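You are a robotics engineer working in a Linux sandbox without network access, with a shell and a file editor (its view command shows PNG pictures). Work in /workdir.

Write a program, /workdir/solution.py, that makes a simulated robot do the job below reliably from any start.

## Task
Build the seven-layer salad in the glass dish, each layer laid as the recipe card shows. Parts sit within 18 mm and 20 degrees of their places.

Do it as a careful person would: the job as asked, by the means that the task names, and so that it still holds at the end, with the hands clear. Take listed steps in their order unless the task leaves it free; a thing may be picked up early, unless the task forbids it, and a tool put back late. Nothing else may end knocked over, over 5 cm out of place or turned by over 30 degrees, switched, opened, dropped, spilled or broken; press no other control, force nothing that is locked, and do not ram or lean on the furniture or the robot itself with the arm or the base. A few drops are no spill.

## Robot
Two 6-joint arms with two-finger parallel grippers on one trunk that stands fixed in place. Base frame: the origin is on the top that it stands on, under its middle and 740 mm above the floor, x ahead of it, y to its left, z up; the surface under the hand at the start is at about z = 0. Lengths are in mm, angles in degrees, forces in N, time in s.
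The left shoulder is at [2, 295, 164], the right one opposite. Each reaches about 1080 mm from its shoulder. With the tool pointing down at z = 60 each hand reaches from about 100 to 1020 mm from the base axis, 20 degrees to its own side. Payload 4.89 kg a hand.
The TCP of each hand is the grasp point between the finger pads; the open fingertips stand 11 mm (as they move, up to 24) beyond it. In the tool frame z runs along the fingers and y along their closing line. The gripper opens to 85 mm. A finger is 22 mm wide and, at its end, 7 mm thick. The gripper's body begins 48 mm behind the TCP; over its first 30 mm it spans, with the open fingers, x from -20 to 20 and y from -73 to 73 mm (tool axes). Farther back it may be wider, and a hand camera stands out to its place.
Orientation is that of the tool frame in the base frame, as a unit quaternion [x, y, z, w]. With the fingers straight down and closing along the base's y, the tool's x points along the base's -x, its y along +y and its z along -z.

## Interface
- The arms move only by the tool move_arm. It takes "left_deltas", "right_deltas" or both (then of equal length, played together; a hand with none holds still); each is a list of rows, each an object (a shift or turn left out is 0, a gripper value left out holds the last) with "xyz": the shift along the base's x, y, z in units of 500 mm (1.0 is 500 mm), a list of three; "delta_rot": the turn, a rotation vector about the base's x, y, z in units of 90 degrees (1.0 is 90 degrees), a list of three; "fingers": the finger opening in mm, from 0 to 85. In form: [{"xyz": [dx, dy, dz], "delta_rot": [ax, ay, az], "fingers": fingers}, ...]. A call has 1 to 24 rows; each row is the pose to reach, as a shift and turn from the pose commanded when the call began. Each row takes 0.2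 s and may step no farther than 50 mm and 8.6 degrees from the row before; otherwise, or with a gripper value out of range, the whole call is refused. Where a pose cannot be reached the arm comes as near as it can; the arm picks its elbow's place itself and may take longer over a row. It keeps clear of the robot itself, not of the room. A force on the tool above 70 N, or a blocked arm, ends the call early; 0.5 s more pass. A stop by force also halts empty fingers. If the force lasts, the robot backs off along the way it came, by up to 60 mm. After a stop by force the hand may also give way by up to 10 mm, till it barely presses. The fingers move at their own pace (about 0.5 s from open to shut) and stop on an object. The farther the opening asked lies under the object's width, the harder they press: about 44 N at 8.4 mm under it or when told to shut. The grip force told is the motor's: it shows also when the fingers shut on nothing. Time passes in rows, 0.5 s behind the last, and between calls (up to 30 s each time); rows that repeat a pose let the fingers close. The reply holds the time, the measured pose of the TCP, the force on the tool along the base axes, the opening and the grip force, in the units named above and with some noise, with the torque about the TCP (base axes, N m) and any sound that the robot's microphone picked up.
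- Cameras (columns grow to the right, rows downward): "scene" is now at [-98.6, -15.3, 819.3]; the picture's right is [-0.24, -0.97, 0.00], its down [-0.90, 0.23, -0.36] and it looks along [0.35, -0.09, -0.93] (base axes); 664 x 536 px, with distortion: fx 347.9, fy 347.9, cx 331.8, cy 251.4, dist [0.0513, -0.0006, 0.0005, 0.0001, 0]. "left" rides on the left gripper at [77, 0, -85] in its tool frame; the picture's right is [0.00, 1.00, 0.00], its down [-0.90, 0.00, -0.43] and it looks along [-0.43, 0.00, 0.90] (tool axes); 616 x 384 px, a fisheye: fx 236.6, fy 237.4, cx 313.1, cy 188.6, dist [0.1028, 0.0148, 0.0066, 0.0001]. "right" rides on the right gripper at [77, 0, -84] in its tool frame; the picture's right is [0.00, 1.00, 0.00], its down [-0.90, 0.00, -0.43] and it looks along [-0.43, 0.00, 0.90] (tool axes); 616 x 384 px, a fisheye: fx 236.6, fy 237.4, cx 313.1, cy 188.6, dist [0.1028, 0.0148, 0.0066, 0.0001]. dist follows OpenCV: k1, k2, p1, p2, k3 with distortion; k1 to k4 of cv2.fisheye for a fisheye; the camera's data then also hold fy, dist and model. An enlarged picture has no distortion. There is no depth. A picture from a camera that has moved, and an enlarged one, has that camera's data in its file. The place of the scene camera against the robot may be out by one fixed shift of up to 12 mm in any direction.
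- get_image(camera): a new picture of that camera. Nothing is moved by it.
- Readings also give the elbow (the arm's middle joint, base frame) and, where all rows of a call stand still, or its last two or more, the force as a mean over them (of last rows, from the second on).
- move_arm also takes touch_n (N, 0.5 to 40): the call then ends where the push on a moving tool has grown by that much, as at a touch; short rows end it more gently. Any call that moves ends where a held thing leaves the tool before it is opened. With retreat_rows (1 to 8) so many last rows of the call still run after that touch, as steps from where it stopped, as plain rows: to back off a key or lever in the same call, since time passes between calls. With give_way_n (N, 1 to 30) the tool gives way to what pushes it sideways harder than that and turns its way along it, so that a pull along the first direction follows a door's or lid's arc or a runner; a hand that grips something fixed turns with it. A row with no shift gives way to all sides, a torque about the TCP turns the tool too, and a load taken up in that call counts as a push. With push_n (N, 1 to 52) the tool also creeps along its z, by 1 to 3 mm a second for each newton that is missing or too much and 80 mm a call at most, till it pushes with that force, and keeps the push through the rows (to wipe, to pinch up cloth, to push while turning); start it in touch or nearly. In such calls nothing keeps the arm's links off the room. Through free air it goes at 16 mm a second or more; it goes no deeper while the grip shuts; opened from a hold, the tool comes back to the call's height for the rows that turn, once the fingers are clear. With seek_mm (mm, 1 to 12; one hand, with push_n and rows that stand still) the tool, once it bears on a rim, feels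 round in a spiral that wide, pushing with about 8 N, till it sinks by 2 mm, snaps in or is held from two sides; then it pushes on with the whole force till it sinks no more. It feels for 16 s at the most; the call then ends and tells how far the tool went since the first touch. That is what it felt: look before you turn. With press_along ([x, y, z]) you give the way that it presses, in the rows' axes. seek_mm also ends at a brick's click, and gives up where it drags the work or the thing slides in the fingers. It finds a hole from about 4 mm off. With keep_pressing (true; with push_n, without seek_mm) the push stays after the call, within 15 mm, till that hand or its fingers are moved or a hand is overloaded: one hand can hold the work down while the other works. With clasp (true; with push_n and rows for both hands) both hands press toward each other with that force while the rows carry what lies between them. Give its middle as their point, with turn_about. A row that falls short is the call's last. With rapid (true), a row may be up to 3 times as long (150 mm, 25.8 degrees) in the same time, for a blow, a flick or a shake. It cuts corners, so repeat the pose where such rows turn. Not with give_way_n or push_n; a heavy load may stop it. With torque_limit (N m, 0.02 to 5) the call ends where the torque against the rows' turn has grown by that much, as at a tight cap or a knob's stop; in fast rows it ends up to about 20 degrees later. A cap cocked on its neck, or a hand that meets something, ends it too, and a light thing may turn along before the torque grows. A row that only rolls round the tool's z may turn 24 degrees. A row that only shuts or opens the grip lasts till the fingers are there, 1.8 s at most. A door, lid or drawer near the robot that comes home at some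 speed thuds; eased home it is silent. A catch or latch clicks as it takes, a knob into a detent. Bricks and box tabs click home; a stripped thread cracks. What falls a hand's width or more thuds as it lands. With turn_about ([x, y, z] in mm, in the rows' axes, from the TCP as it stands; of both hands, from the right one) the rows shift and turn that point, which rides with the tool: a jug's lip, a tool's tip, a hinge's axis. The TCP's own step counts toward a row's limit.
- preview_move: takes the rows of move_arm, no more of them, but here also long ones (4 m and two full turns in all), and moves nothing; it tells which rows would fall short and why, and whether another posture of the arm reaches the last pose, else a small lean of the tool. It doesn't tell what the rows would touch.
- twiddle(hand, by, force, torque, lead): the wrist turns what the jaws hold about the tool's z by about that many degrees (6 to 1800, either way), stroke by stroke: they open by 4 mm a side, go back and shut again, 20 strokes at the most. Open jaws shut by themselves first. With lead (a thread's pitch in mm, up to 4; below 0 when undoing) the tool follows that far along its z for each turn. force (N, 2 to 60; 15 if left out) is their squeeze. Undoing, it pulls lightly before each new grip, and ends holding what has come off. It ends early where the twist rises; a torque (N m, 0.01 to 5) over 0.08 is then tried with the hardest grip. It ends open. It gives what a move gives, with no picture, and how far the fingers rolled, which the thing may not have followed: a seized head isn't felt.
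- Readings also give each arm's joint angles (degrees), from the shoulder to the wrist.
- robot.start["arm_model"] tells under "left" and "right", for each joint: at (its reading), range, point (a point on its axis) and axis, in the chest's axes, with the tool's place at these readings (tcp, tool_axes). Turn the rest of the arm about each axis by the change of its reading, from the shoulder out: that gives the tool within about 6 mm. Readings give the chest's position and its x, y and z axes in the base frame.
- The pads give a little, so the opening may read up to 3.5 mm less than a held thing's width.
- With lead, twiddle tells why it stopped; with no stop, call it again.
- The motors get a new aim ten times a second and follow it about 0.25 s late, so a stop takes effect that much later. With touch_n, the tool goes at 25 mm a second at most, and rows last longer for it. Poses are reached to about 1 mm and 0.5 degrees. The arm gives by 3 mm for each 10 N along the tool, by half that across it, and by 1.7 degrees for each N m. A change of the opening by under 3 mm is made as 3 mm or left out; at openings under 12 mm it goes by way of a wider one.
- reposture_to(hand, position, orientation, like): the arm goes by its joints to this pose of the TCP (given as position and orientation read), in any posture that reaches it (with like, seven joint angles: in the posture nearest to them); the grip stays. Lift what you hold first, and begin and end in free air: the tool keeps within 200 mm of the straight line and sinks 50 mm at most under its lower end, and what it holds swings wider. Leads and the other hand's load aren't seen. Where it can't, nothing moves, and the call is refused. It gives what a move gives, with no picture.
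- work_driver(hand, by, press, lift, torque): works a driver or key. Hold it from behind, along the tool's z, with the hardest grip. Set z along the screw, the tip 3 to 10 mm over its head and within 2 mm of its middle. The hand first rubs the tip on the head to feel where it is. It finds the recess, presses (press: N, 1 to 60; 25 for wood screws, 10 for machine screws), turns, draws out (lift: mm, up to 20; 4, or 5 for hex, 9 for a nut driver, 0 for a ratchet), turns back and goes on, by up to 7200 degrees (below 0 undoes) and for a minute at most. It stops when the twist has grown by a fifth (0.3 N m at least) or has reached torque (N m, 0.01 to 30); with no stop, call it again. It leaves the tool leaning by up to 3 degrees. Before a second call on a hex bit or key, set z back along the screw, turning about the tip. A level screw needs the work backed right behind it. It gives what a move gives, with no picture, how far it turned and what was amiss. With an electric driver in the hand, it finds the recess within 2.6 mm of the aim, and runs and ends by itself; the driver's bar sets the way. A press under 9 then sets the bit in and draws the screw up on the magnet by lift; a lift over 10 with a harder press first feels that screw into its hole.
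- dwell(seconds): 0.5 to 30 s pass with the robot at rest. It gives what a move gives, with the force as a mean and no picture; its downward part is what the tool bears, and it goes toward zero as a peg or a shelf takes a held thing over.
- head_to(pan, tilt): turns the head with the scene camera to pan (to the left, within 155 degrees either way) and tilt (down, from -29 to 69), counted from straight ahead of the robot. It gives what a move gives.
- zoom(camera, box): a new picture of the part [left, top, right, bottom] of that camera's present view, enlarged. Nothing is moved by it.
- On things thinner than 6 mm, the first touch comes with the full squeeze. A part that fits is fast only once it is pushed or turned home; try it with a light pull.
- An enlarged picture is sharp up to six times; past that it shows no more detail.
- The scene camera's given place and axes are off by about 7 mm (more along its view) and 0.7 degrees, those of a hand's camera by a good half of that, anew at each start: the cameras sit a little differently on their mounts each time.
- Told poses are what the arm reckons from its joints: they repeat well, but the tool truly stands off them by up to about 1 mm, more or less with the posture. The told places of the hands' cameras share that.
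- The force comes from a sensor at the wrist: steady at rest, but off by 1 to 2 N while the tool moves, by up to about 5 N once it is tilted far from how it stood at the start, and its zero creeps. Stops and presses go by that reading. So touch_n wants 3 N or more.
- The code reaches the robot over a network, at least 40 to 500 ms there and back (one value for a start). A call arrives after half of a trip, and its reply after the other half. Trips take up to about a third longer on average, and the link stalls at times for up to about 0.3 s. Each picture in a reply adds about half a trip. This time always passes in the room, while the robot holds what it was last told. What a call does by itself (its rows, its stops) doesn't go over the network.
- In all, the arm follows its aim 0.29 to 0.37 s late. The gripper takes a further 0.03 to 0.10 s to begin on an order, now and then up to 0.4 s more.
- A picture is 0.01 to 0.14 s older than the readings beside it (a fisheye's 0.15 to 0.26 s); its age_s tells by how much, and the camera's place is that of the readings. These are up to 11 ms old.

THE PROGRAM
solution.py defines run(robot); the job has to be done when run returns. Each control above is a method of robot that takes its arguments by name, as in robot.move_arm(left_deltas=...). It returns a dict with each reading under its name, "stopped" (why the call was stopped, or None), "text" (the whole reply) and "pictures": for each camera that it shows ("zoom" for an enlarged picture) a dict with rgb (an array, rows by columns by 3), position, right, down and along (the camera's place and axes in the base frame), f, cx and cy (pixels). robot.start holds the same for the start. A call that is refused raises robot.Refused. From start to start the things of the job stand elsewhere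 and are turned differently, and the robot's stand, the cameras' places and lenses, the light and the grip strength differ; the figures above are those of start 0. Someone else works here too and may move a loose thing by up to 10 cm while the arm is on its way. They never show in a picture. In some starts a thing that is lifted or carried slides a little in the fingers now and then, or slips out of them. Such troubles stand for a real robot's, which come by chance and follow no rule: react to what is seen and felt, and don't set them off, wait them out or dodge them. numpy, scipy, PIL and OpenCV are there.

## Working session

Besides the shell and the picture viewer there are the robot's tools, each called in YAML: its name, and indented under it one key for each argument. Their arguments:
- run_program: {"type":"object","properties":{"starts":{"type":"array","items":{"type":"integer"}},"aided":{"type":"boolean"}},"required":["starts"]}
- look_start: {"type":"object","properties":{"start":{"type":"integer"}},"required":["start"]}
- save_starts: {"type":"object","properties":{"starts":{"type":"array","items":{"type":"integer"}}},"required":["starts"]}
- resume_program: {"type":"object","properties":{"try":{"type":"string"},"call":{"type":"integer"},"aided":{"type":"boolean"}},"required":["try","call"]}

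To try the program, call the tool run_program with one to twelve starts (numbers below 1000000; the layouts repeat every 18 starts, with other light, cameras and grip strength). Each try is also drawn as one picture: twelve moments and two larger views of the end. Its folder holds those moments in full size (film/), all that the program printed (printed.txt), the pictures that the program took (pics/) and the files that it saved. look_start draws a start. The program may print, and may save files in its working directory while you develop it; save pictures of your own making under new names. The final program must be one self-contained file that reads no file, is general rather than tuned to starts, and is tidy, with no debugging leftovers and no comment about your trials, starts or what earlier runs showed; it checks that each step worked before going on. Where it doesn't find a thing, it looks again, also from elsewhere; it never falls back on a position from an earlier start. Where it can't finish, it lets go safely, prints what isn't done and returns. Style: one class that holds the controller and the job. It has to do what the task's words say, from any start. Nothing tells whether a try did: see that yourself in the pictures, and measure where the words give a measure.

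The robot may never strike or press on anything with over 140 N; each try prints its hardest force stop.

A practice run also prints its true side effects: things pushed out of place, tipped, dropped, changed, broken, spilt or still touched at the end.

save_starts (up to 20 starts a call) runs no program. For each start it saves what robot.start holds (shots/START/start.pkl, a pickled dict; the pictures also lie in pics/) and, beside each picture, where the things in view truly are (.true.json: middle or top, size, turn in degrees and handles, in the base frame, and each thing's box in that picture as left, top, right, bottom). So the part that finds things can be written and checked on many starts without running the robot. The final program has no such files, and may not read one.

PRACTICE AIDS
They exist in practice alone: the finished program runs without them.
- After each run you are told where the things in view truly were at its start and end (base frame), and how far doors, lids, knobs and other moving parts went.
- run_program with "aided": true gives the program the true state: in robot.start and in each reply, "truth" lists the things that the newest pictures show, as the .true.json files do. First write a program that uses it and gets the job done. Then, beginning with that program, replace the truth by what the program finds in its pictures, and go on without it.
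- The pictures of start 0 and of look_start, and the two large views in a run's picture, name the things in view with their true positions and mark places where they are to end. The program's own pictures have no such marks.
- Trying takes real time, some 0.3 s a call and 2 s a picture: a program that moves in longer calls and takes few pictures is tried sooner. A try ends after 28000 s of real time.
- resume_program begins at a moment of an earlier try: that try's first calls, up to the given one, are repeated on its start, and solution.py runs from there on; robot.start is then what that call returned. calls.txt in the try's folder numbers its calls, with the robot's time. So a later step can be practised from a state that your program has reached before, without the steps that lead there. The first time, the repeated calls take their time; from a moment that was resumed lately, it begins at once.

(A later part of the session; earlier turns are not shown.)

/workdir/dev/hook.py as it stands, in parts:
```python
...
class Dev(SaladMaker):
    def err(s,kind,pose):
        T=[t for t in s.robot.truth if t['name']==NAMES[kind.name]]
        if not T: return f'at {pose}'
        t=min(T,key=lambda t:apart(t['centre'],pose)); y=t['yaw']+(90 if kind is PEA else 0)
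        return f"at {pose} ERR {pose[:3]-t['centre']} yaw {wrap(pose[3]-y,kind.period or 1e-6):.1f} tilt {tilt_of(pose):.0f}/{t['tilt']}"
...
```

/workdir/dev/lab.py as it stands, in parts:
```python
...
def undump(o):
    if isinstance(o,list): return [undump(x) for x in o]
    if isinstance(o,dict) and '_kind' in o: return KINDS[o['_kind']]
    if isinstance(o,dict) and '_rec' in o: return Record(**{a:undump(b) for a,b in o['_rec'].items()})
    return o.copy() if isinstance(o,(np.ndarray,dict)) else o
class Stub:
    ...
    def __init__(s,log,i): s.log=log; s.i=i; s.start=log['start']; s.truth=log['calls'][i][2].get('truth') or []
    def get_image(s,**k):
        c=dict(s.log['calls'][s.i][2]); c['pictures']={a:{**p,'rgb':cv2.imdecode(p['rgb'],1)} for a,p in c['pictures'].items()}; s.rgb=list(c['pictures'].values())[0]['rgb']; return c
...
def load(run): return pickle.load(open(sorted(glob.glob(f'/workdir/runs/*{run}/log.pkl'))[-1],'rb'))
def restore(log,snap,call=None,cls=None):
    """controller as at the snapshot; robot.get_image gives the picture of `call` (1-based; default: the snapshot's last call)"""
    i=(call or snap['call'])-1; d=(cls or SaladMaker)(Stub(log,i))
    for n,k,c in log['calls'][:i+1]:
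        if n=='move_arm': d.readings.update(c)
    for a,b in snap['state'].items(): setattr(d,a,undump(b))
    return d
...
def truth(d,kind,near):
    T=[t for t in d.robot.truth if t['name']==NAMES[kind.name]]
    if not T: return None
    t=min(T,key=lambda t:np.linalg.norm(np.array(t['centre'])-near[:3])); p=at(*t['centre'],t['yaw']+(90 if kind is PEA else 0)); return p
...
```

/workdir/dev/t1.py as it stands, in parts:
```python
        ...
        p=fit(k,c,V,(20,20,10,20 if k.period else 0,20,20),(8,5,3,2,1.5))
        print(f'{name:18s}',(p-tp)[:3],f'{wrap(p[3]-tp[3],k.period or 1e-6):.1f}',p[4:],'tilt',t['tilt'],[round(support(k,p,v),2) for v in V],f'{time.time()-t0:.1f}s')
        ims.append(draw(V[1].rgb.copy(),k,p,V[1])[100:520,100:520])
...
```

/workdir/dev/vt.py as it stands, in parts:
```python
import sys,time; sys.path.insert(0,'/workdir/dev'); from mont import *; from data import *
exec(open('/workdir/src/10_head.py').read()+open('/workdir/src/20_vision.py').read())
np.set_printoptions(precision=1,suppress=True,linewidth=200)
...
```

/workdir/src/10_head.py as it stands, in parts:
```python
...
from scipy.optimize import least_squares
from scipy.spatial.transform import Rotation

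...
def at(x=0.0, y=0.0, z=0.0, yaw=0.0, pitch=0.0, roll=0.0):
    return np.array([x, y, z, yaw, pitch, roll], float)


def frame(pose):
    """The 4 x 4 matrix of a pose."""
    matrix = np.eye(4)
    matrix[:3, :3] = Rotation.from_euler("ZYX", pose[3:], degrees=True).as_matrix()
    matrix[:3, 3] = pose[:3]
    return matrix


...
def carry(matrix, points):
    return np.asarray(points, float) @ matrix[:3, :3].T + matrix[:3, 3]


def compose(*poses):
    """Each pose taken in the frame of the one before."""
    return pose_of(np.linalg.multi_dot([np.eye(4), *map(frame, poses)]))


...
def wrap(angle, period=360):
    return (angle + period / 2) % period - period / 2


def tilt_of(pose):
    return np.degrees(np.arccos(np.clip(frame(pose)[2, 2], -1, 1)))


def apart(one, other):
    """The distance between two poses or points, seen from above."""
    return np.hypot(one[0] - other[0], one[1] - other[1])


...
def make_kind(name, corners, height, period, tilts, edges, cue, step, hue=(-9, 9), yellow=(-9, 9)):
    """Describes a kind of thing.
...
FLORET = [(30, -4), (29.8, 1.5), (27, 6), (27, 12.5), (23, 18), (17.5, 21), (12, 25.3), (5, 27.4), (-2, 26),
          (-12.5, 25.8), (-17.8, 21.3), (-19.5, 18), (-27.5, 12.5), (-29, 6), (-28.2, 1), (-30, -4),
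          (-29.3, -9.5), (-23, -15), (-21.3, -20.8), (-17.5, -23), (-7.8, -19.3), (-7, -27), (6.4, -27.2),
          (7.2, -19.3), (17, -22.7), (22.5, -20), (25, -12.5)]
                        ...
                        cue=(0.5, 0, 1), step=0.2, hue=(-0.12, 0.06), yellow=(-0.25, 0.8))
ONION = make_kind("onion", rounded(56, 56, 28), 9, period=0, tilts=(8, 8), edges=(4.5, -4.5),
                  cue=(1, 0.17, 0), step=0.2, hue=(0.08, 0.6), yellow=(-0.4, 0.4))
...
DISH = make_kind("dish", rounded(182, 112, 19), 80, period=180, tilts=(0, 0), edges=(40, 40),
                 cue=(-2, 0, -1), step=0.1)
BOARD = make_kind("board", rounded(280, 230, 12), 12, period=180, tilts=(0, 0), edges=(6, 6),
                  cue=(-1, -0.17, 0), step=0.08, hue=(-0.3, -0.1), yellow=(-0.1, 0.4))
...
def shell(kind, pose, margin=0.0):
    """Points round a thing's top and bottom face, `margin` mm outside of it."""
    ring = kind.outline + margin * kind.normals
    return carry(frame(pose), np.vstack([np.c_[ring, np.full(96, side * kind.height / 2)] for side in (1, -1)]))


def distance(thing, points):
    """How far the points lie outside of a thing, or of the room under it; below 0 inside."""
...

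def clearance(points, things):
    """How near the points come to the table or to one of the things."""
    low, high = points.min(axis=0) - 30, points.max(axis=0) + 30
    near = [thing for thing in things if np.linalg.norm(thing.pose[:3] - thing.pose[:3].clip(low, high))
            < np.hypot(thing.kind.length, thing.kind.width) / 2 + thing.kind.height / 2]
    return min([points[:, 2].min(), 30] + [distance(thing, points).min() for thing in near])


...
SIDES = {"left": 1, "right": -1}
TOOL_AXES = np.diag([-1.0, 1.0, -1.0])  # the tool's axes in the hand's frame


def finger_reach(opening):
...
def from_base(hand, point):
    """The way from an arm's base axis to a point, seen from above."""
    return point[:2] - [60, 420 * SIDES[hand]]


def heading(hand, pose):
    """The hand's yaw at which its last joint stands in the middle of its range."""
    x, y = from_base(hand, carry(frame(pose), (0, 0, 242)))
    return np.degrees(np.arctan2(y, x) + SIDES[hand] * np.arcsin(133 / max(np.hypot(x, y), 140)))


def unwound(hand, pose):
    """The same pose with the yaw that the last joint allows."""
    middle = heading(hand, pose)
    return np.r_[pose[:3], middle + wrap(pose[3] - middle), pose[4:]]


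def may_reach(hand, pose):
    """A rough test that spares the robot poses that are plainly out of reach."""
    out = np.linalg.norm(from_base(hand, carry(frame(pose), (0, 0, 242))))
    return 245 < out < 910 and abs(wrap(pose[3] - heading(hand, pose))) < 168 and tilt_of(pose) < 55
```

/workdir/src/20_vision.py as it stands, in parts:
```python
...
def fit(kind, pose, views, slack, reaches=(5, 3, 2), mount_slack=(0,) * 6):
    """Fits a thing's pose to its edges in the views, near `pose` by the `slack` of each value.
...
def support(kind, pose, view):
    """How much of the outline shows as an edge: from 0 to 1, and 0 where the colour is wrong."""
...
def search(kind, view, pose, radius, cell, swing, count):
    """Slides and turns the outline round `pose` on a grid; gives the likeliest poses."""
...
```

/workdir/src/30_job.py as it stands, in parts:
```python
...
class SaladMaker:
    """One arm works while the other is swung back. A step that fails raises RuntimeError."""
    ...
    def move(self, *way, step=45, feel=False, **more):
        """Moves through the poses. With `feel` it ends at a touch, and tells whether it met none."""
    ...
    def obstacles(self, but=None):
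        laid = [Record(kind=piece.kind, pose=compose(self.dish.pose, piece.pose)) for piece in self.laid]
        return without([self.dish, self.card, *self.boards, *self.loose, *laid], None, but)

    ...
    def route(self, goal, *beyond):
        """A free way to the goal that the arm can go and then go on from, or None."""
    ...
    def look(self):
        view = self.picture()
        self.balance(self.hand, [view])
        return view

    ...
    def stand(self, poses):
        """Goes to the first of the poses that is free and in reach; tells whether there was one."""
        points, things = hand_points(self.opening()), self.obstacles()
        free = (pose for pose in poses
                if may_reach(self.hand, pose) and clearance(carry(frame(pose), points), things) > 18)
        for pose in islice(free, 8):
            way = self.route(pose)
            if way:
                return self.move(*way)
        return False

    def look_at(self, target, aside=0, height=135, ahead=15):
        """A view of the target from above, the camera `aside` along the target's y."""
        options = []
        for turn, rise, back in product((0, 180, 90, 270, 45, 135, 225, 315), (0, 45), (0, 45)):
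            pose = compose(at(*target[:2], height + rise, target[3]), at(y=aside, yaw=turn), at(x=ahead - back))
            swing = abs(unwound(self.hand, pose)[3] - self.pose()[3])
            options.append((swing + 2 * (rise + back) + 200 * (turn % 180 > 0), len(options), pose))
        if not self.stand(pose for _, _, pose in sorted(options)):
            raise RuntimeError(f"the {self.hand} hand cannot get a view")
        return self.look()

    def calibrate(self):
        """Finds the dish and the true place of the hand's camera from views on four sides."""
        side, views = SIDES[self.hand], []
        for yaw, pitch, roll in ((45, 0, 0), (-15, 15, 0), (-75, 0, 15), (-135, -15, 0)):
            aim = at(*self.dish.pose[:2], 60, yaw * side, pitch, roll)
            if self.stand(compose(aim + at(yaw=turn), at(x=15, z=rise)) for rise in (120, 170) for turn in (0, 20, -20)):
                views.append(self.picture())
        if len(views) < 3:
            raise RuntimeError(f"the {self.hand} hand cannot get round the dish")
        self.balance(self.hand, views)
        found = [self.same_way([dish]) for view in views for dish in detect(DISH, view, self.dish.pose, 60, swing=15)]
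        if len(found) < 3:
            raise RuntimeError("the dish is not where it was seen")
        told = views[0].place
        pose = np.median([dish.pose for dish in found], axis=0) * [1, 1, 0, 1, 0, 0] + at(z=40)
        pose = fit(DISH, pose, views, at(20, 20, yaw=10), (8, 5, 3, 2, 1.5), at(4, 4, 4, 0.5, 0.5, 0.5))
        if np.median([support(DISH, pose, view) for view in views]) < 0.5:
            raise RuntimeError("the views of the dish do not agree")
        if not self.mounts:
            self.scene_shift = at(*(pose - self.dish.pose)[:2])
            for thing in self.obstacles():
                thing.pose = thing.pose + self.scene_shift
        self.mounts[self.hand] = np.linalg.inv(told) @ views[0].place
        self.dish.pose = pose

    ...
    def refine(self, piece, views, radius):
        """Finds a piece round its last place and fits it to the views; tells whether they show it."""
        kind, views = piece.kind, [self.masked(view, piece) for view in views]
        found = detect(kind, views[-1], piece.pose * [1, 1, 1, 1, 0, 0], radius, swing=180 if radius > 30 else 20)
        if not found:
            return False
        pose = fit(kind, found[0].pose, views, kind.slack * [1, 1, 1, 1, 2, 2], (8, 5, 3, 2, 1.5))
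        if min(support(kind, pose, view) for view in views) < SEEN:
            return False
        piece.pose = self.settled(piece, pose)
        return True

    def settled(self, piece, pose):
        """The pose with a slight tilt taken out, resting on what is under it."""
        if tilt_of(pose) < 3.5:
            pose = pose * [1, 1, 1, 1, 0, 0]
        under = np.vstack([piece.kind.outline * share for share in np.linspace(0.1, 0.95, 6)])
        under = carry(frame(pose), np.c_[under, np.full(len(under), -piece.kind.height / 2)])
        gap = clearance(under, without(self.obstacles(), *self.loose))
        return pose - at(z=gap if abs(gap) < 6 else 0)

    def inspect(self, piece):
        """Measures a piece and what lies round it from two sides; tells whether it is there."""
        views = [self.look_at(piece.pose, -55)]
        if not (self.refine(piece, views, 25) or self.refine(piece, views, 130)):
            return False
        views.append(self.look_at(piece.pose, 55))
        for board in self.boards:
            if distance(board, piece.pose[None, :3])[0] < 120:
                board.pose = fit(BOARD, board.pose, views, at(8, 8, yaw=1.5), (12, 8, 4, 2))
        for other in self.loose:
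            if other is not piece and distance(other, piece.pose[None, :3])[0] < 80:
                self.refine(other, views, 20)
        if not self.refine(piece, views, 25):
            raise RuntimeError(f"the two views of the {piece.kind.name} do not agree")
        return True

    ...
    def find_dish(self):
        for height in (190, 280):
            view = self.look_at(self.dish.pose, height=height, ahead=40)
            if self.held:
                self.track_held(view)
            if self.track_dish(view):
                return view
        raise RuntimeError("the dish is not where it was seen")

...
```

View /workdir/tmp/a.png

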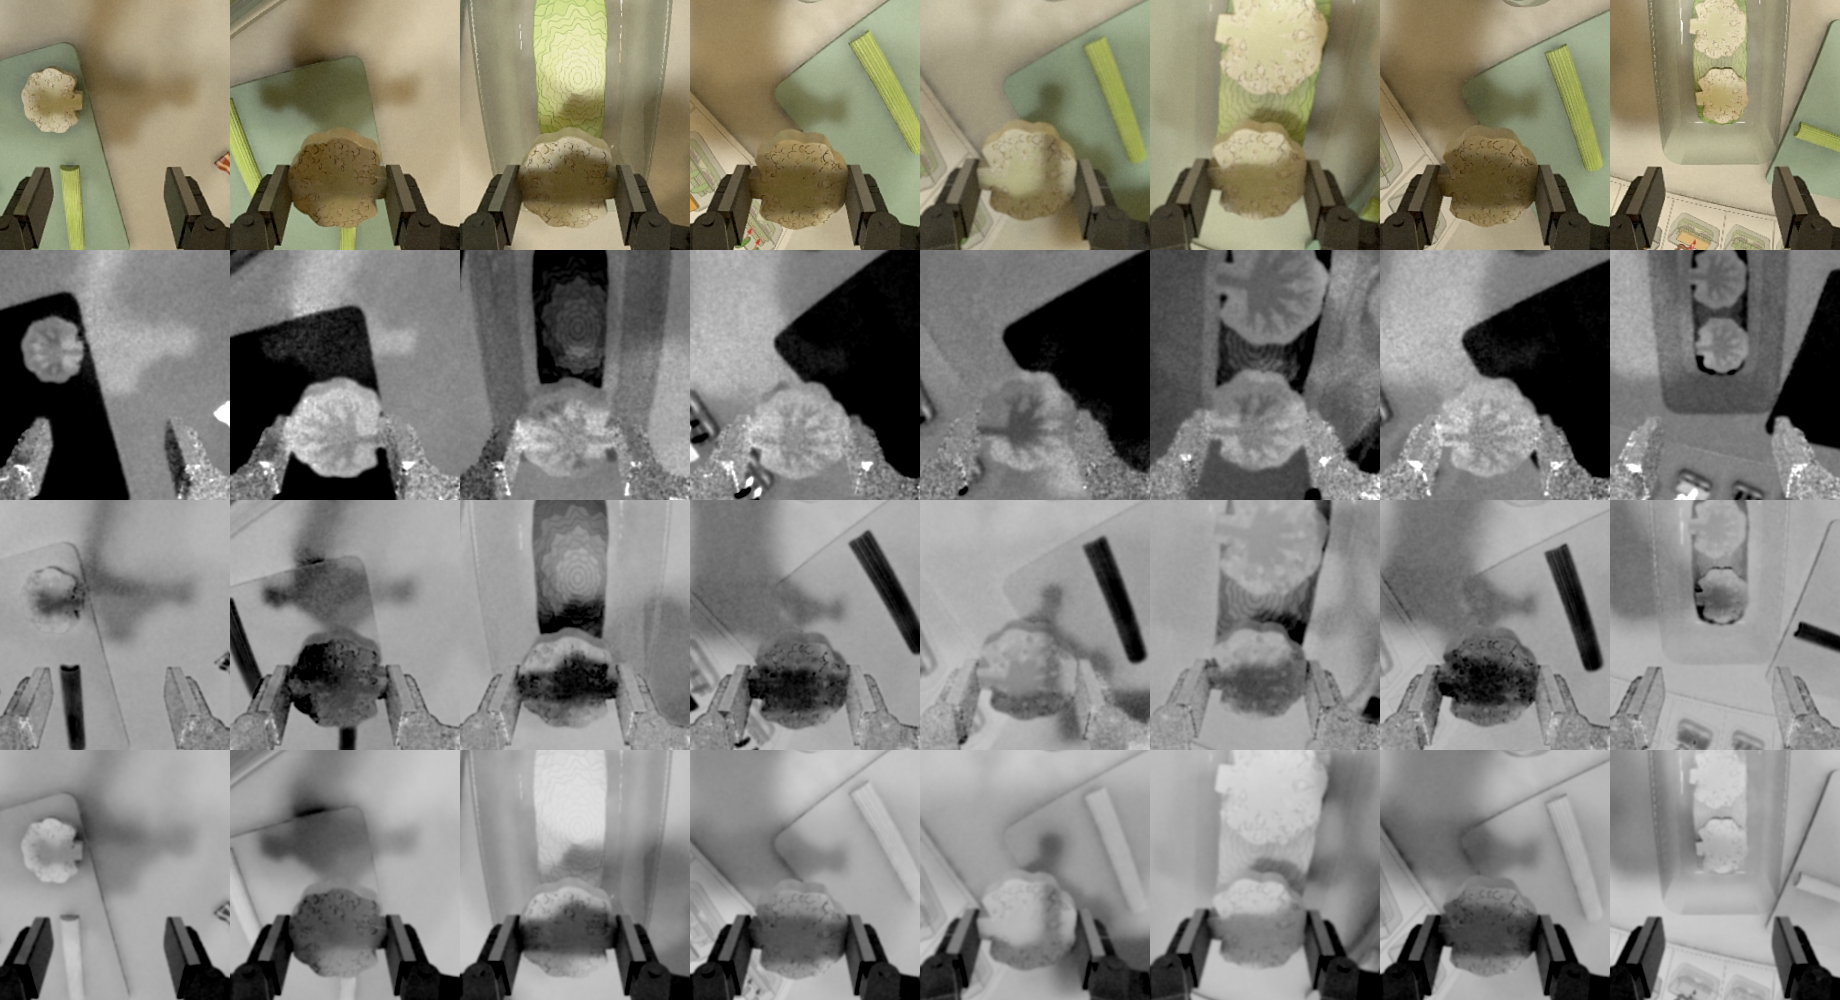

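```bash
cd /workdir; python3 - <<'E'
import re
def sub(s,a,b,new):
    i=s.index(a); j=s.index(b,i); return s[:i]+new+s[j:]
s=open('src/10_head.py').read()
s=s.replace("from scipy.spatial.transform","from scipy.spatial import ConvexHull\nfrom scipy.spatial.transform")
s=s.replace('''ONION = make_kind(''','''SHADED_CAULIFLOWER = make_kind("shaded cauliflower", FLORET, 12, period=360, tilts=(8, 8), edges=(6, -6),
                               cue=(1, 0.17, 0), step=0.06)
ONION = make_kind(''')
s=s.replace('''def clearance(''','''def floor_under(points, things):
    """The height of the table, or of what lies on it, under each point."""
    heights = np.zeros(len(points))
    for thing in things:
        matrix = frame(thing.pose)
        lid, normal = carry(matrix, (0, 0, -34 if thing.kind is DISH else thing.kind.height / 2)), matrix[:3, 2]
        top = lid[2] - (points[:, :2] - lid[:2]) @ normal[:2] / normal[2]
        heights = np.maximum(heights, top * (distance(thing, np.c_[points[:, :2], top - 0.5]) < 0))
    return heights


def at_rest(kind, pose, things):
    """Of the ways in which a piece can rest there, the one nearest to `pose`; `pose` if none is near."""
    own = np.vstack([kind.outline * share for share in np.linspace(0.05, 0.98, 16)])
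    under = carry(frame(pose), np.c_[own, np.full(len(own), -kind.height / 2)])
    floor = np.c_[under[:, :2] - pose[:2], floor_under(under, things)]
    facets = ConvexHull(np.vstack([floor, (0, 0, -99)]), qhull_options="QJ").equations
    planes = -facets[facets[:, 2] > 0.7][:, [0, 1, 3]] / facets[facets[:, 2] > 0.7][:, 2:3]
    weights = [(0, 0, 1), (6, 0, 1), (-6, 0, 1), (0, 6, 1), (0, -6, 1)]  # where its weight may bear
    planes = planes[(planes @ np.transpose(weights)).argmin(axis=0)]
    misses = np.sqrt(((np.c_[floor[:, :2], np.ones(len(own))] @ planes.T - under[:, 2:]) ** 2).mean(axis=0))
    if misses.min(initial=np.inf) > 5.5:
        return pose
    slope_x, slope_y, height = planes[misses.argmin()]
    x, y, z = frame(at(yaw=-pose[3]))[:3, :3] @ (-slope_x, -slope_y, 1)
    stretch = np.linalg.norm((x, y, z))
    return at(*pose[:2], height + stretch * kind.height / 2, pose[3], *np.degrees([np.arctan(x), -np.arcsin(y / stretch)]))


def clearance(''')
s=sub(s,'''    out = np.linalg.norm(from_base(hand, carry(frame(pose), (0, 0, 242))))''','tilt_of(pose) < 55','''    wrist = carry(frame(pose), (0, 0, 242))
    out = np.linalg.norm(from_base(hand, wrist))
    return 245 < out and np.hypot(out - 110, wrist[2] - 164) < 808 and abs(wrap(pose[3] - heading(hand, pose))) < 168 and ''')
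open('src/10_head.py','w').write(s)

s=open('src/30_job.py').read()
s=sub(s,'    def look_at(','    def calibrate(','''    def look_at(self, thing, aside=0, height=135):
        """A view of the whole thing from above, the camera about `aside` along the thing's y."""
        spots = np.array(list(product(range(-125, 126, 25), range(-125, 126, 25), (height, height + 45))), float)
        outline = shell(thing.kind, at(z=thing.pose[2]))[:96:4]
        options = []
        for turn in range(0, 360, 45):
            axes = frame(at(yaw=turn))[:3, :3]
            eyes = spots + axes @ CAMERA
            ahead, across, down = ((outline - eyes[:, None]) @ axes * (1, 1, -1)).transpose(2, 0, 1)
            lost = ((ahead < -0.25 * down) | (ahead > 0.78 * down) | (np.abs(across) > down)).mean(axis=1)
            swing = abs(unwound(self.hand, at(*thing.pose[:2], height, thing.pose[3] + turn))[3] - self.pose()[3])
            costs = (900 * lost + 2 * np.abs(eyes[:, 1] - aside) + 150 * np.abs((ahead / down).mean(axis=1) - 0.27)
                     + spots[:, 2] + swing / 3 + 40 * (turn % 180 > 0))
            options += [(cost, *spot, turn) for cost, spot, share in zip(costs, spots, lost) if share < 0.3]
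        ground = thing.pose * (1, 1, 0, 1, 0, 0)
        if not self.stand(compose(ground, at(*option[1:])) for option in sorted(options)):
            raise RuntimeError(f"the {self.hand} hand cannot get a view of the {thing.kind.name}")
        return self.look()

''')
s=s.replace('''        for pose in islice(free, 8):
            way = self.route(pose)
            if way:
                return self.move(*way)
        return False
''','''        refused = []
        for pose in free:
            if all(np.linalg.norm(pose - other) > 45 for other in refused):
                way = self.route(pose)
                if way:
                    return self.move(*way)
                refused.append(pose)
                if len(refused) > 9:
                    break
        return False
''')
s=s.replace("self.look_at(piece.pose, ","self.look_at(piece, ").replace("self.look_at(self.dish.pose, height=height, ahead=40)","self.look_at(self.dish, height=height)")
s=sub(s,'    def settled(','    def inspect(','')
s=s.replace('''        piece.pose = self.settled(piece, pose)
''','''        lower = [thing for thing in self.obstacles(but=piece)
                 if thing.kind in (BOARD, DISH) or thing.pose[2] < pose[2] - 6]
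        piece.pose = fit(kind, at_rest(kind, pose, lower), views, kind.slack * (1, 1, 0, 1, 0, 0), (3, 2))
''').replace("thing.kind in (BOARD, DISH)","thing.kind.width > 100 and thing is not self.card")
open('src/30_job.py','w').write(s)
s=open('src/10_head.py').read()
s=s.replace("# the tool's axes in the hand's frame\n","# the tool's axes in the hand's frame\nCAMERA = np.array([-77.0, 0.0, 85.0])  # the camera's place in the hand's frame\n").replace("islice, ","")
open('src/10_head.py','w').write(s)
E
cd dev; cat > e_inspect.py <<'E'
from lab import *
class Off(Dev):
    def look_at(s,*a,**k):
        r=s.robot
        while True:
            r.i+=1; n,_,c=r.log_['calls'][r.i]
            if n=='move_arm': s.readings.update(c)
            if n=='get_image': r.truth=c.get('truth') or []; return s.look()
    def snap(s,*a,**k): pass
for run in sys.argv[1:]:
    log=load(run)
    for sn in log['snaps']:
        if sn['tag']!='inspect': continue
        d=restore(log,sn,cls=Off); d.robot.log_=log; p=undump(sn['piece']); p=min(d.loose,key=lambda q:apart(q.pose,p.pose)); t0=time.time()
        try: r=SaladMaker.inspect(d,p)
        except Exception as e: r=repr(e)[:60]
        print(run[-4:],sn['call'],p.kind.name[:5],d.hand[0],r,d.err(p.kind,p.pose),f'{time.time()-t0:.1f}s')
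E
cat > v1.py <<'E'
from lab import *
log=load('010_start1013')
V=[]
for sn in log['snaps']:
    if sn['tag']=='dish':
        d=restore(log,sn)
        if d.pose()[2]>170: v=d.look(); V.append((truth(d,DISH,d.dish.pose),v,sn['call']))
print(len(V))
for cue,step in (((-2,0,-1),.1),((-1,-.17,0),.025),((-4,-.7,-1),.16),((-8,-1.4,-1),.28)):
    DISH.cue=np.float32(cue); DISH.step=step; a=[];b=[];e=[]
    for t,v,c in V:
        p=fit(DISH,t,[v],at(20,20,yaw=10),(4,3,2)); a.append(support(DISH,p,v)); e.append(apart(p,t))
        f=[fit(DISH,q,[v],at(20,20,yaw=10)) for q in search(DISH,v,t+at(20,30),150,2.5,40,5)]
        b.append(max([support(DISH,q,v) for q in f if apart(q,t)>8]+[0]))
    print(cue,'true',np.int32(np.array(a)*100),'false',np.int32(np.array(b)*100),'err',np.array(e))
E
python3 e_inspect.py 010_start1013; python3 v1.py; python3 - <<'E'
from lab import *
log=load('010_start1013')
for i in (76,465):
    n,k,c=log['calls'][i]; h=[a for a in k if 'deltas' in a][0][:-7]; print([round(r['xyz'][2]*500,1) for r in k[h+'_deltas']],log['calls'][i-2][2][h+'_position'],c[h+'_position'],c[h+'_contact_force'],c['text'][-300:])
E
```

```text
1013 24 lettu l True at [438.1 306.5  22.   81.6   0.    0. ] ERR [-0.9 -0.5  0. ] yaw -0.4 tilt 0/0 0.7s
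1013 54 lettu r True at [440.9 307.1  22.   81.1   0.    0. ] ERR [0.9 0.1 0. ] yaw 0.1 tilt 0/0 0.7s
1013 83 cauli r True at [ 240.9   93.6   18.  -103.9    0.     0. ] ERR [-0.1  0.6  0. ] yaw 0.1 tilt 0/0 1.0s
1013 122 cauli r True at [428.8  73.6  18.   50.2   0.    0. ] ERR [-0.2  0.6  0. ] yaw 0.2 tilt 0/0 1.1s
1013 165 cauli l True at [ 241.9   91.6   18.  -111.    -0.    -0. ] ERR [-0.1 -0.4  0. ] yaw -0.0 tilt 0/0 0.6s
1013 194 cauli l True at [425.9  76.6  18.   57.4  -0.    0. ] ERR [-1.1  0.6  0. ] yaw -0.6 tilt 0/0 1.0s
1013 241 cauli l True at [424.   75.3  18.   59.8  -0.   -0. ] ERR [-1.   0.3  0. ] yaw -0.2 tilt 0/0 1.0s
1013 292 cauli r True at [424.   77.4  18.   61.   -0.   -0. ] ERR [-0.   0.4  0. ] yaw 1.0 tilt 0/0 1.0s
1013 328 onion r True at [ 402.7 -238.9   16.5    0.     0.    -0. ] ERR [ 0.7  0.1 -0.5] yaw 0.0 tilt 0/0 0.4s
1013 375 onion l True at [ 265.9 -277.3   16.5    0.     0.     0. ] ERR [ 0.9  0.7 -0.5] yaw -0.0 tilt 0/0 0.7s
1013 414 onion l True at [ 397.2 -237.4   16.5    0.1    0.    -0. ] ERR [ 0.2  0.6 -0.5] yaw -0.0 tilt 0/0 0.3s
1013 443 celer l True at [264.6 229.4  18.   74.5   0.    0. ] ERR [-1.4  0.4  0. ] yaw -0.5 tilt 0/0 0.6s
1013 472 celer l True at [350.5 119.3  18.   85.2  -0.   -0. ] ERR [-0.5  1.3  0. ] yaw -0.8 tilt 0/0 0.5s
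1013 505 pea p r True at [ 416.2 -377.4   17.5  -74.8   -0.    -0. ] ERR [ 0.2  0.6 -0.5] yaw 0.2 tilt 0/0 1.2s
1013 537 pea p l True at [ 256.3 -344.    17.5  -10.8    0.     0. ] ERR [ 0.3  1.  -0.5] yaw 1.2 tilt 0/0 1.0s
1013 588 pea p l True at [ 253.3 -341.9   17.5  -10.6    0.     0. ] ERR [-0.7  0.1 -0.5] yaw -0.6 tilt 0/0 1.0s
1013 628 pea p r True at [ 264.2 -483.1   26.5   84.3   11.7    0. ] ERR [ 2.2 -0.1  8.5] yaw 2.3 tilt 12/0 1.1s
1013 635 pea p l KeyError('left') at [ 263.8 -487.5   27.3   81.8    0.     0. ] ERR [ 1.8 -4.5  9.3] yaw -0.2 tilt 0/0 0.0s
1013 638 pea p r True at [ 264.3 -483.4   26.6   84.3   11.4    0. ] ERR [ 2.3 -0.4  8.6] yaw 2.3 tilt 11/0 1.2s
1013 645 pea p l KeyError('left') at [ 263.9 -484.3   23.4   84.8   10.5    0. ] ERR [ 1.9 -1.3  5.4] yaw 2.8 tilt 11/0 0.0s
1013 648 pea p r IndexError('list index out of range') at [ 264.2 -487.3   27.9   82.8    4.     0. ] ERR [ 2.2 -4.3  9.9] yaw 0.8 tilt 4/0 0.4s
13
(-2, 0, -1) true [95 94 95 79 79 82 82 92 93 91 93 94 92] false [56 59 56 47 52 53 53 59 57 49 48 49 52] err [1.  1.5 1.3 0.9 0.9 0.8 0.8 1.2 1.5 2.2 1.4 0.9 1.4]
(-1, -0.17, 0) true [87 78 89 80 79 83 80 84 85 84 81 91 85] false [59 58 55 55 58 58 59 59 59 55 49 46 50] err [1.3 2.1 1.6 1.2 1.3 1.6 1.5 1.8 2.  2.5 2.1 1.3 1.8]
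(-4, -0.7, -1) true [95 93 95 82 81 84 86 92 93 91 92 94 92] false [59 59 57 55 50 55 58 59 59 58 48 51 51] err [1.1 1.5 1.3 0.9 1.  0.9 1.  1.2 1.5 2.2 1.5 1.  1.4]
(-8, -1.4, -1) true [94 91 94 84 82 84 84 92 92 90 91 94 92] false [59 59 55 56 40 56 58 58 59 57 47 51 50] err [1.1 1.7 1.4 0.9 1.1 1.  1.1 1.4 1.6 2.3 1.6 1.  1.5]
[-1.7, -3.5, -5.2, -6.9, -8.6, -10.4, -10.4] [292.5, -61.2, 67.6] [292.5, -60.1, 58.7] [0.5, -1.3, 1.0] 0, -190.0]
chest position: [-0.1, 0.1, 164.0]
chest axes: [[1.0, 0.0, 0.0], [0.0, 1.0, 0.0], [0.0, 0.0, 1.0]]
head pan, tilt: [-8.7, 68.1]
stopped in row 7 (right hand): the force on the tool changed by as much as was asked; the commanded pose now lies on the row's line, as far along as the tool got
[-1.8, -3.6, -5.4, -7.1, -8.9, -10.7, -10.7] [297.8, -78.6, 85.0] [297.2, -77.6, 75.4] [-0.7, -0.3, 0.4] .0, -110.0]
chest position: [-0.1, 0.1, 164.0]
chest axes: [[1.0, 0.0, 0.0], [0.0, 1.0, 0.0], [0.0, 0.0, 1.0]]
head pan, tilt: [-8.7, 68.1]
stopped in row 7 (left hand): the force on the tool changed by as much as was asked; the commanded pose now lies on the row's line, as far along as the tool got
```

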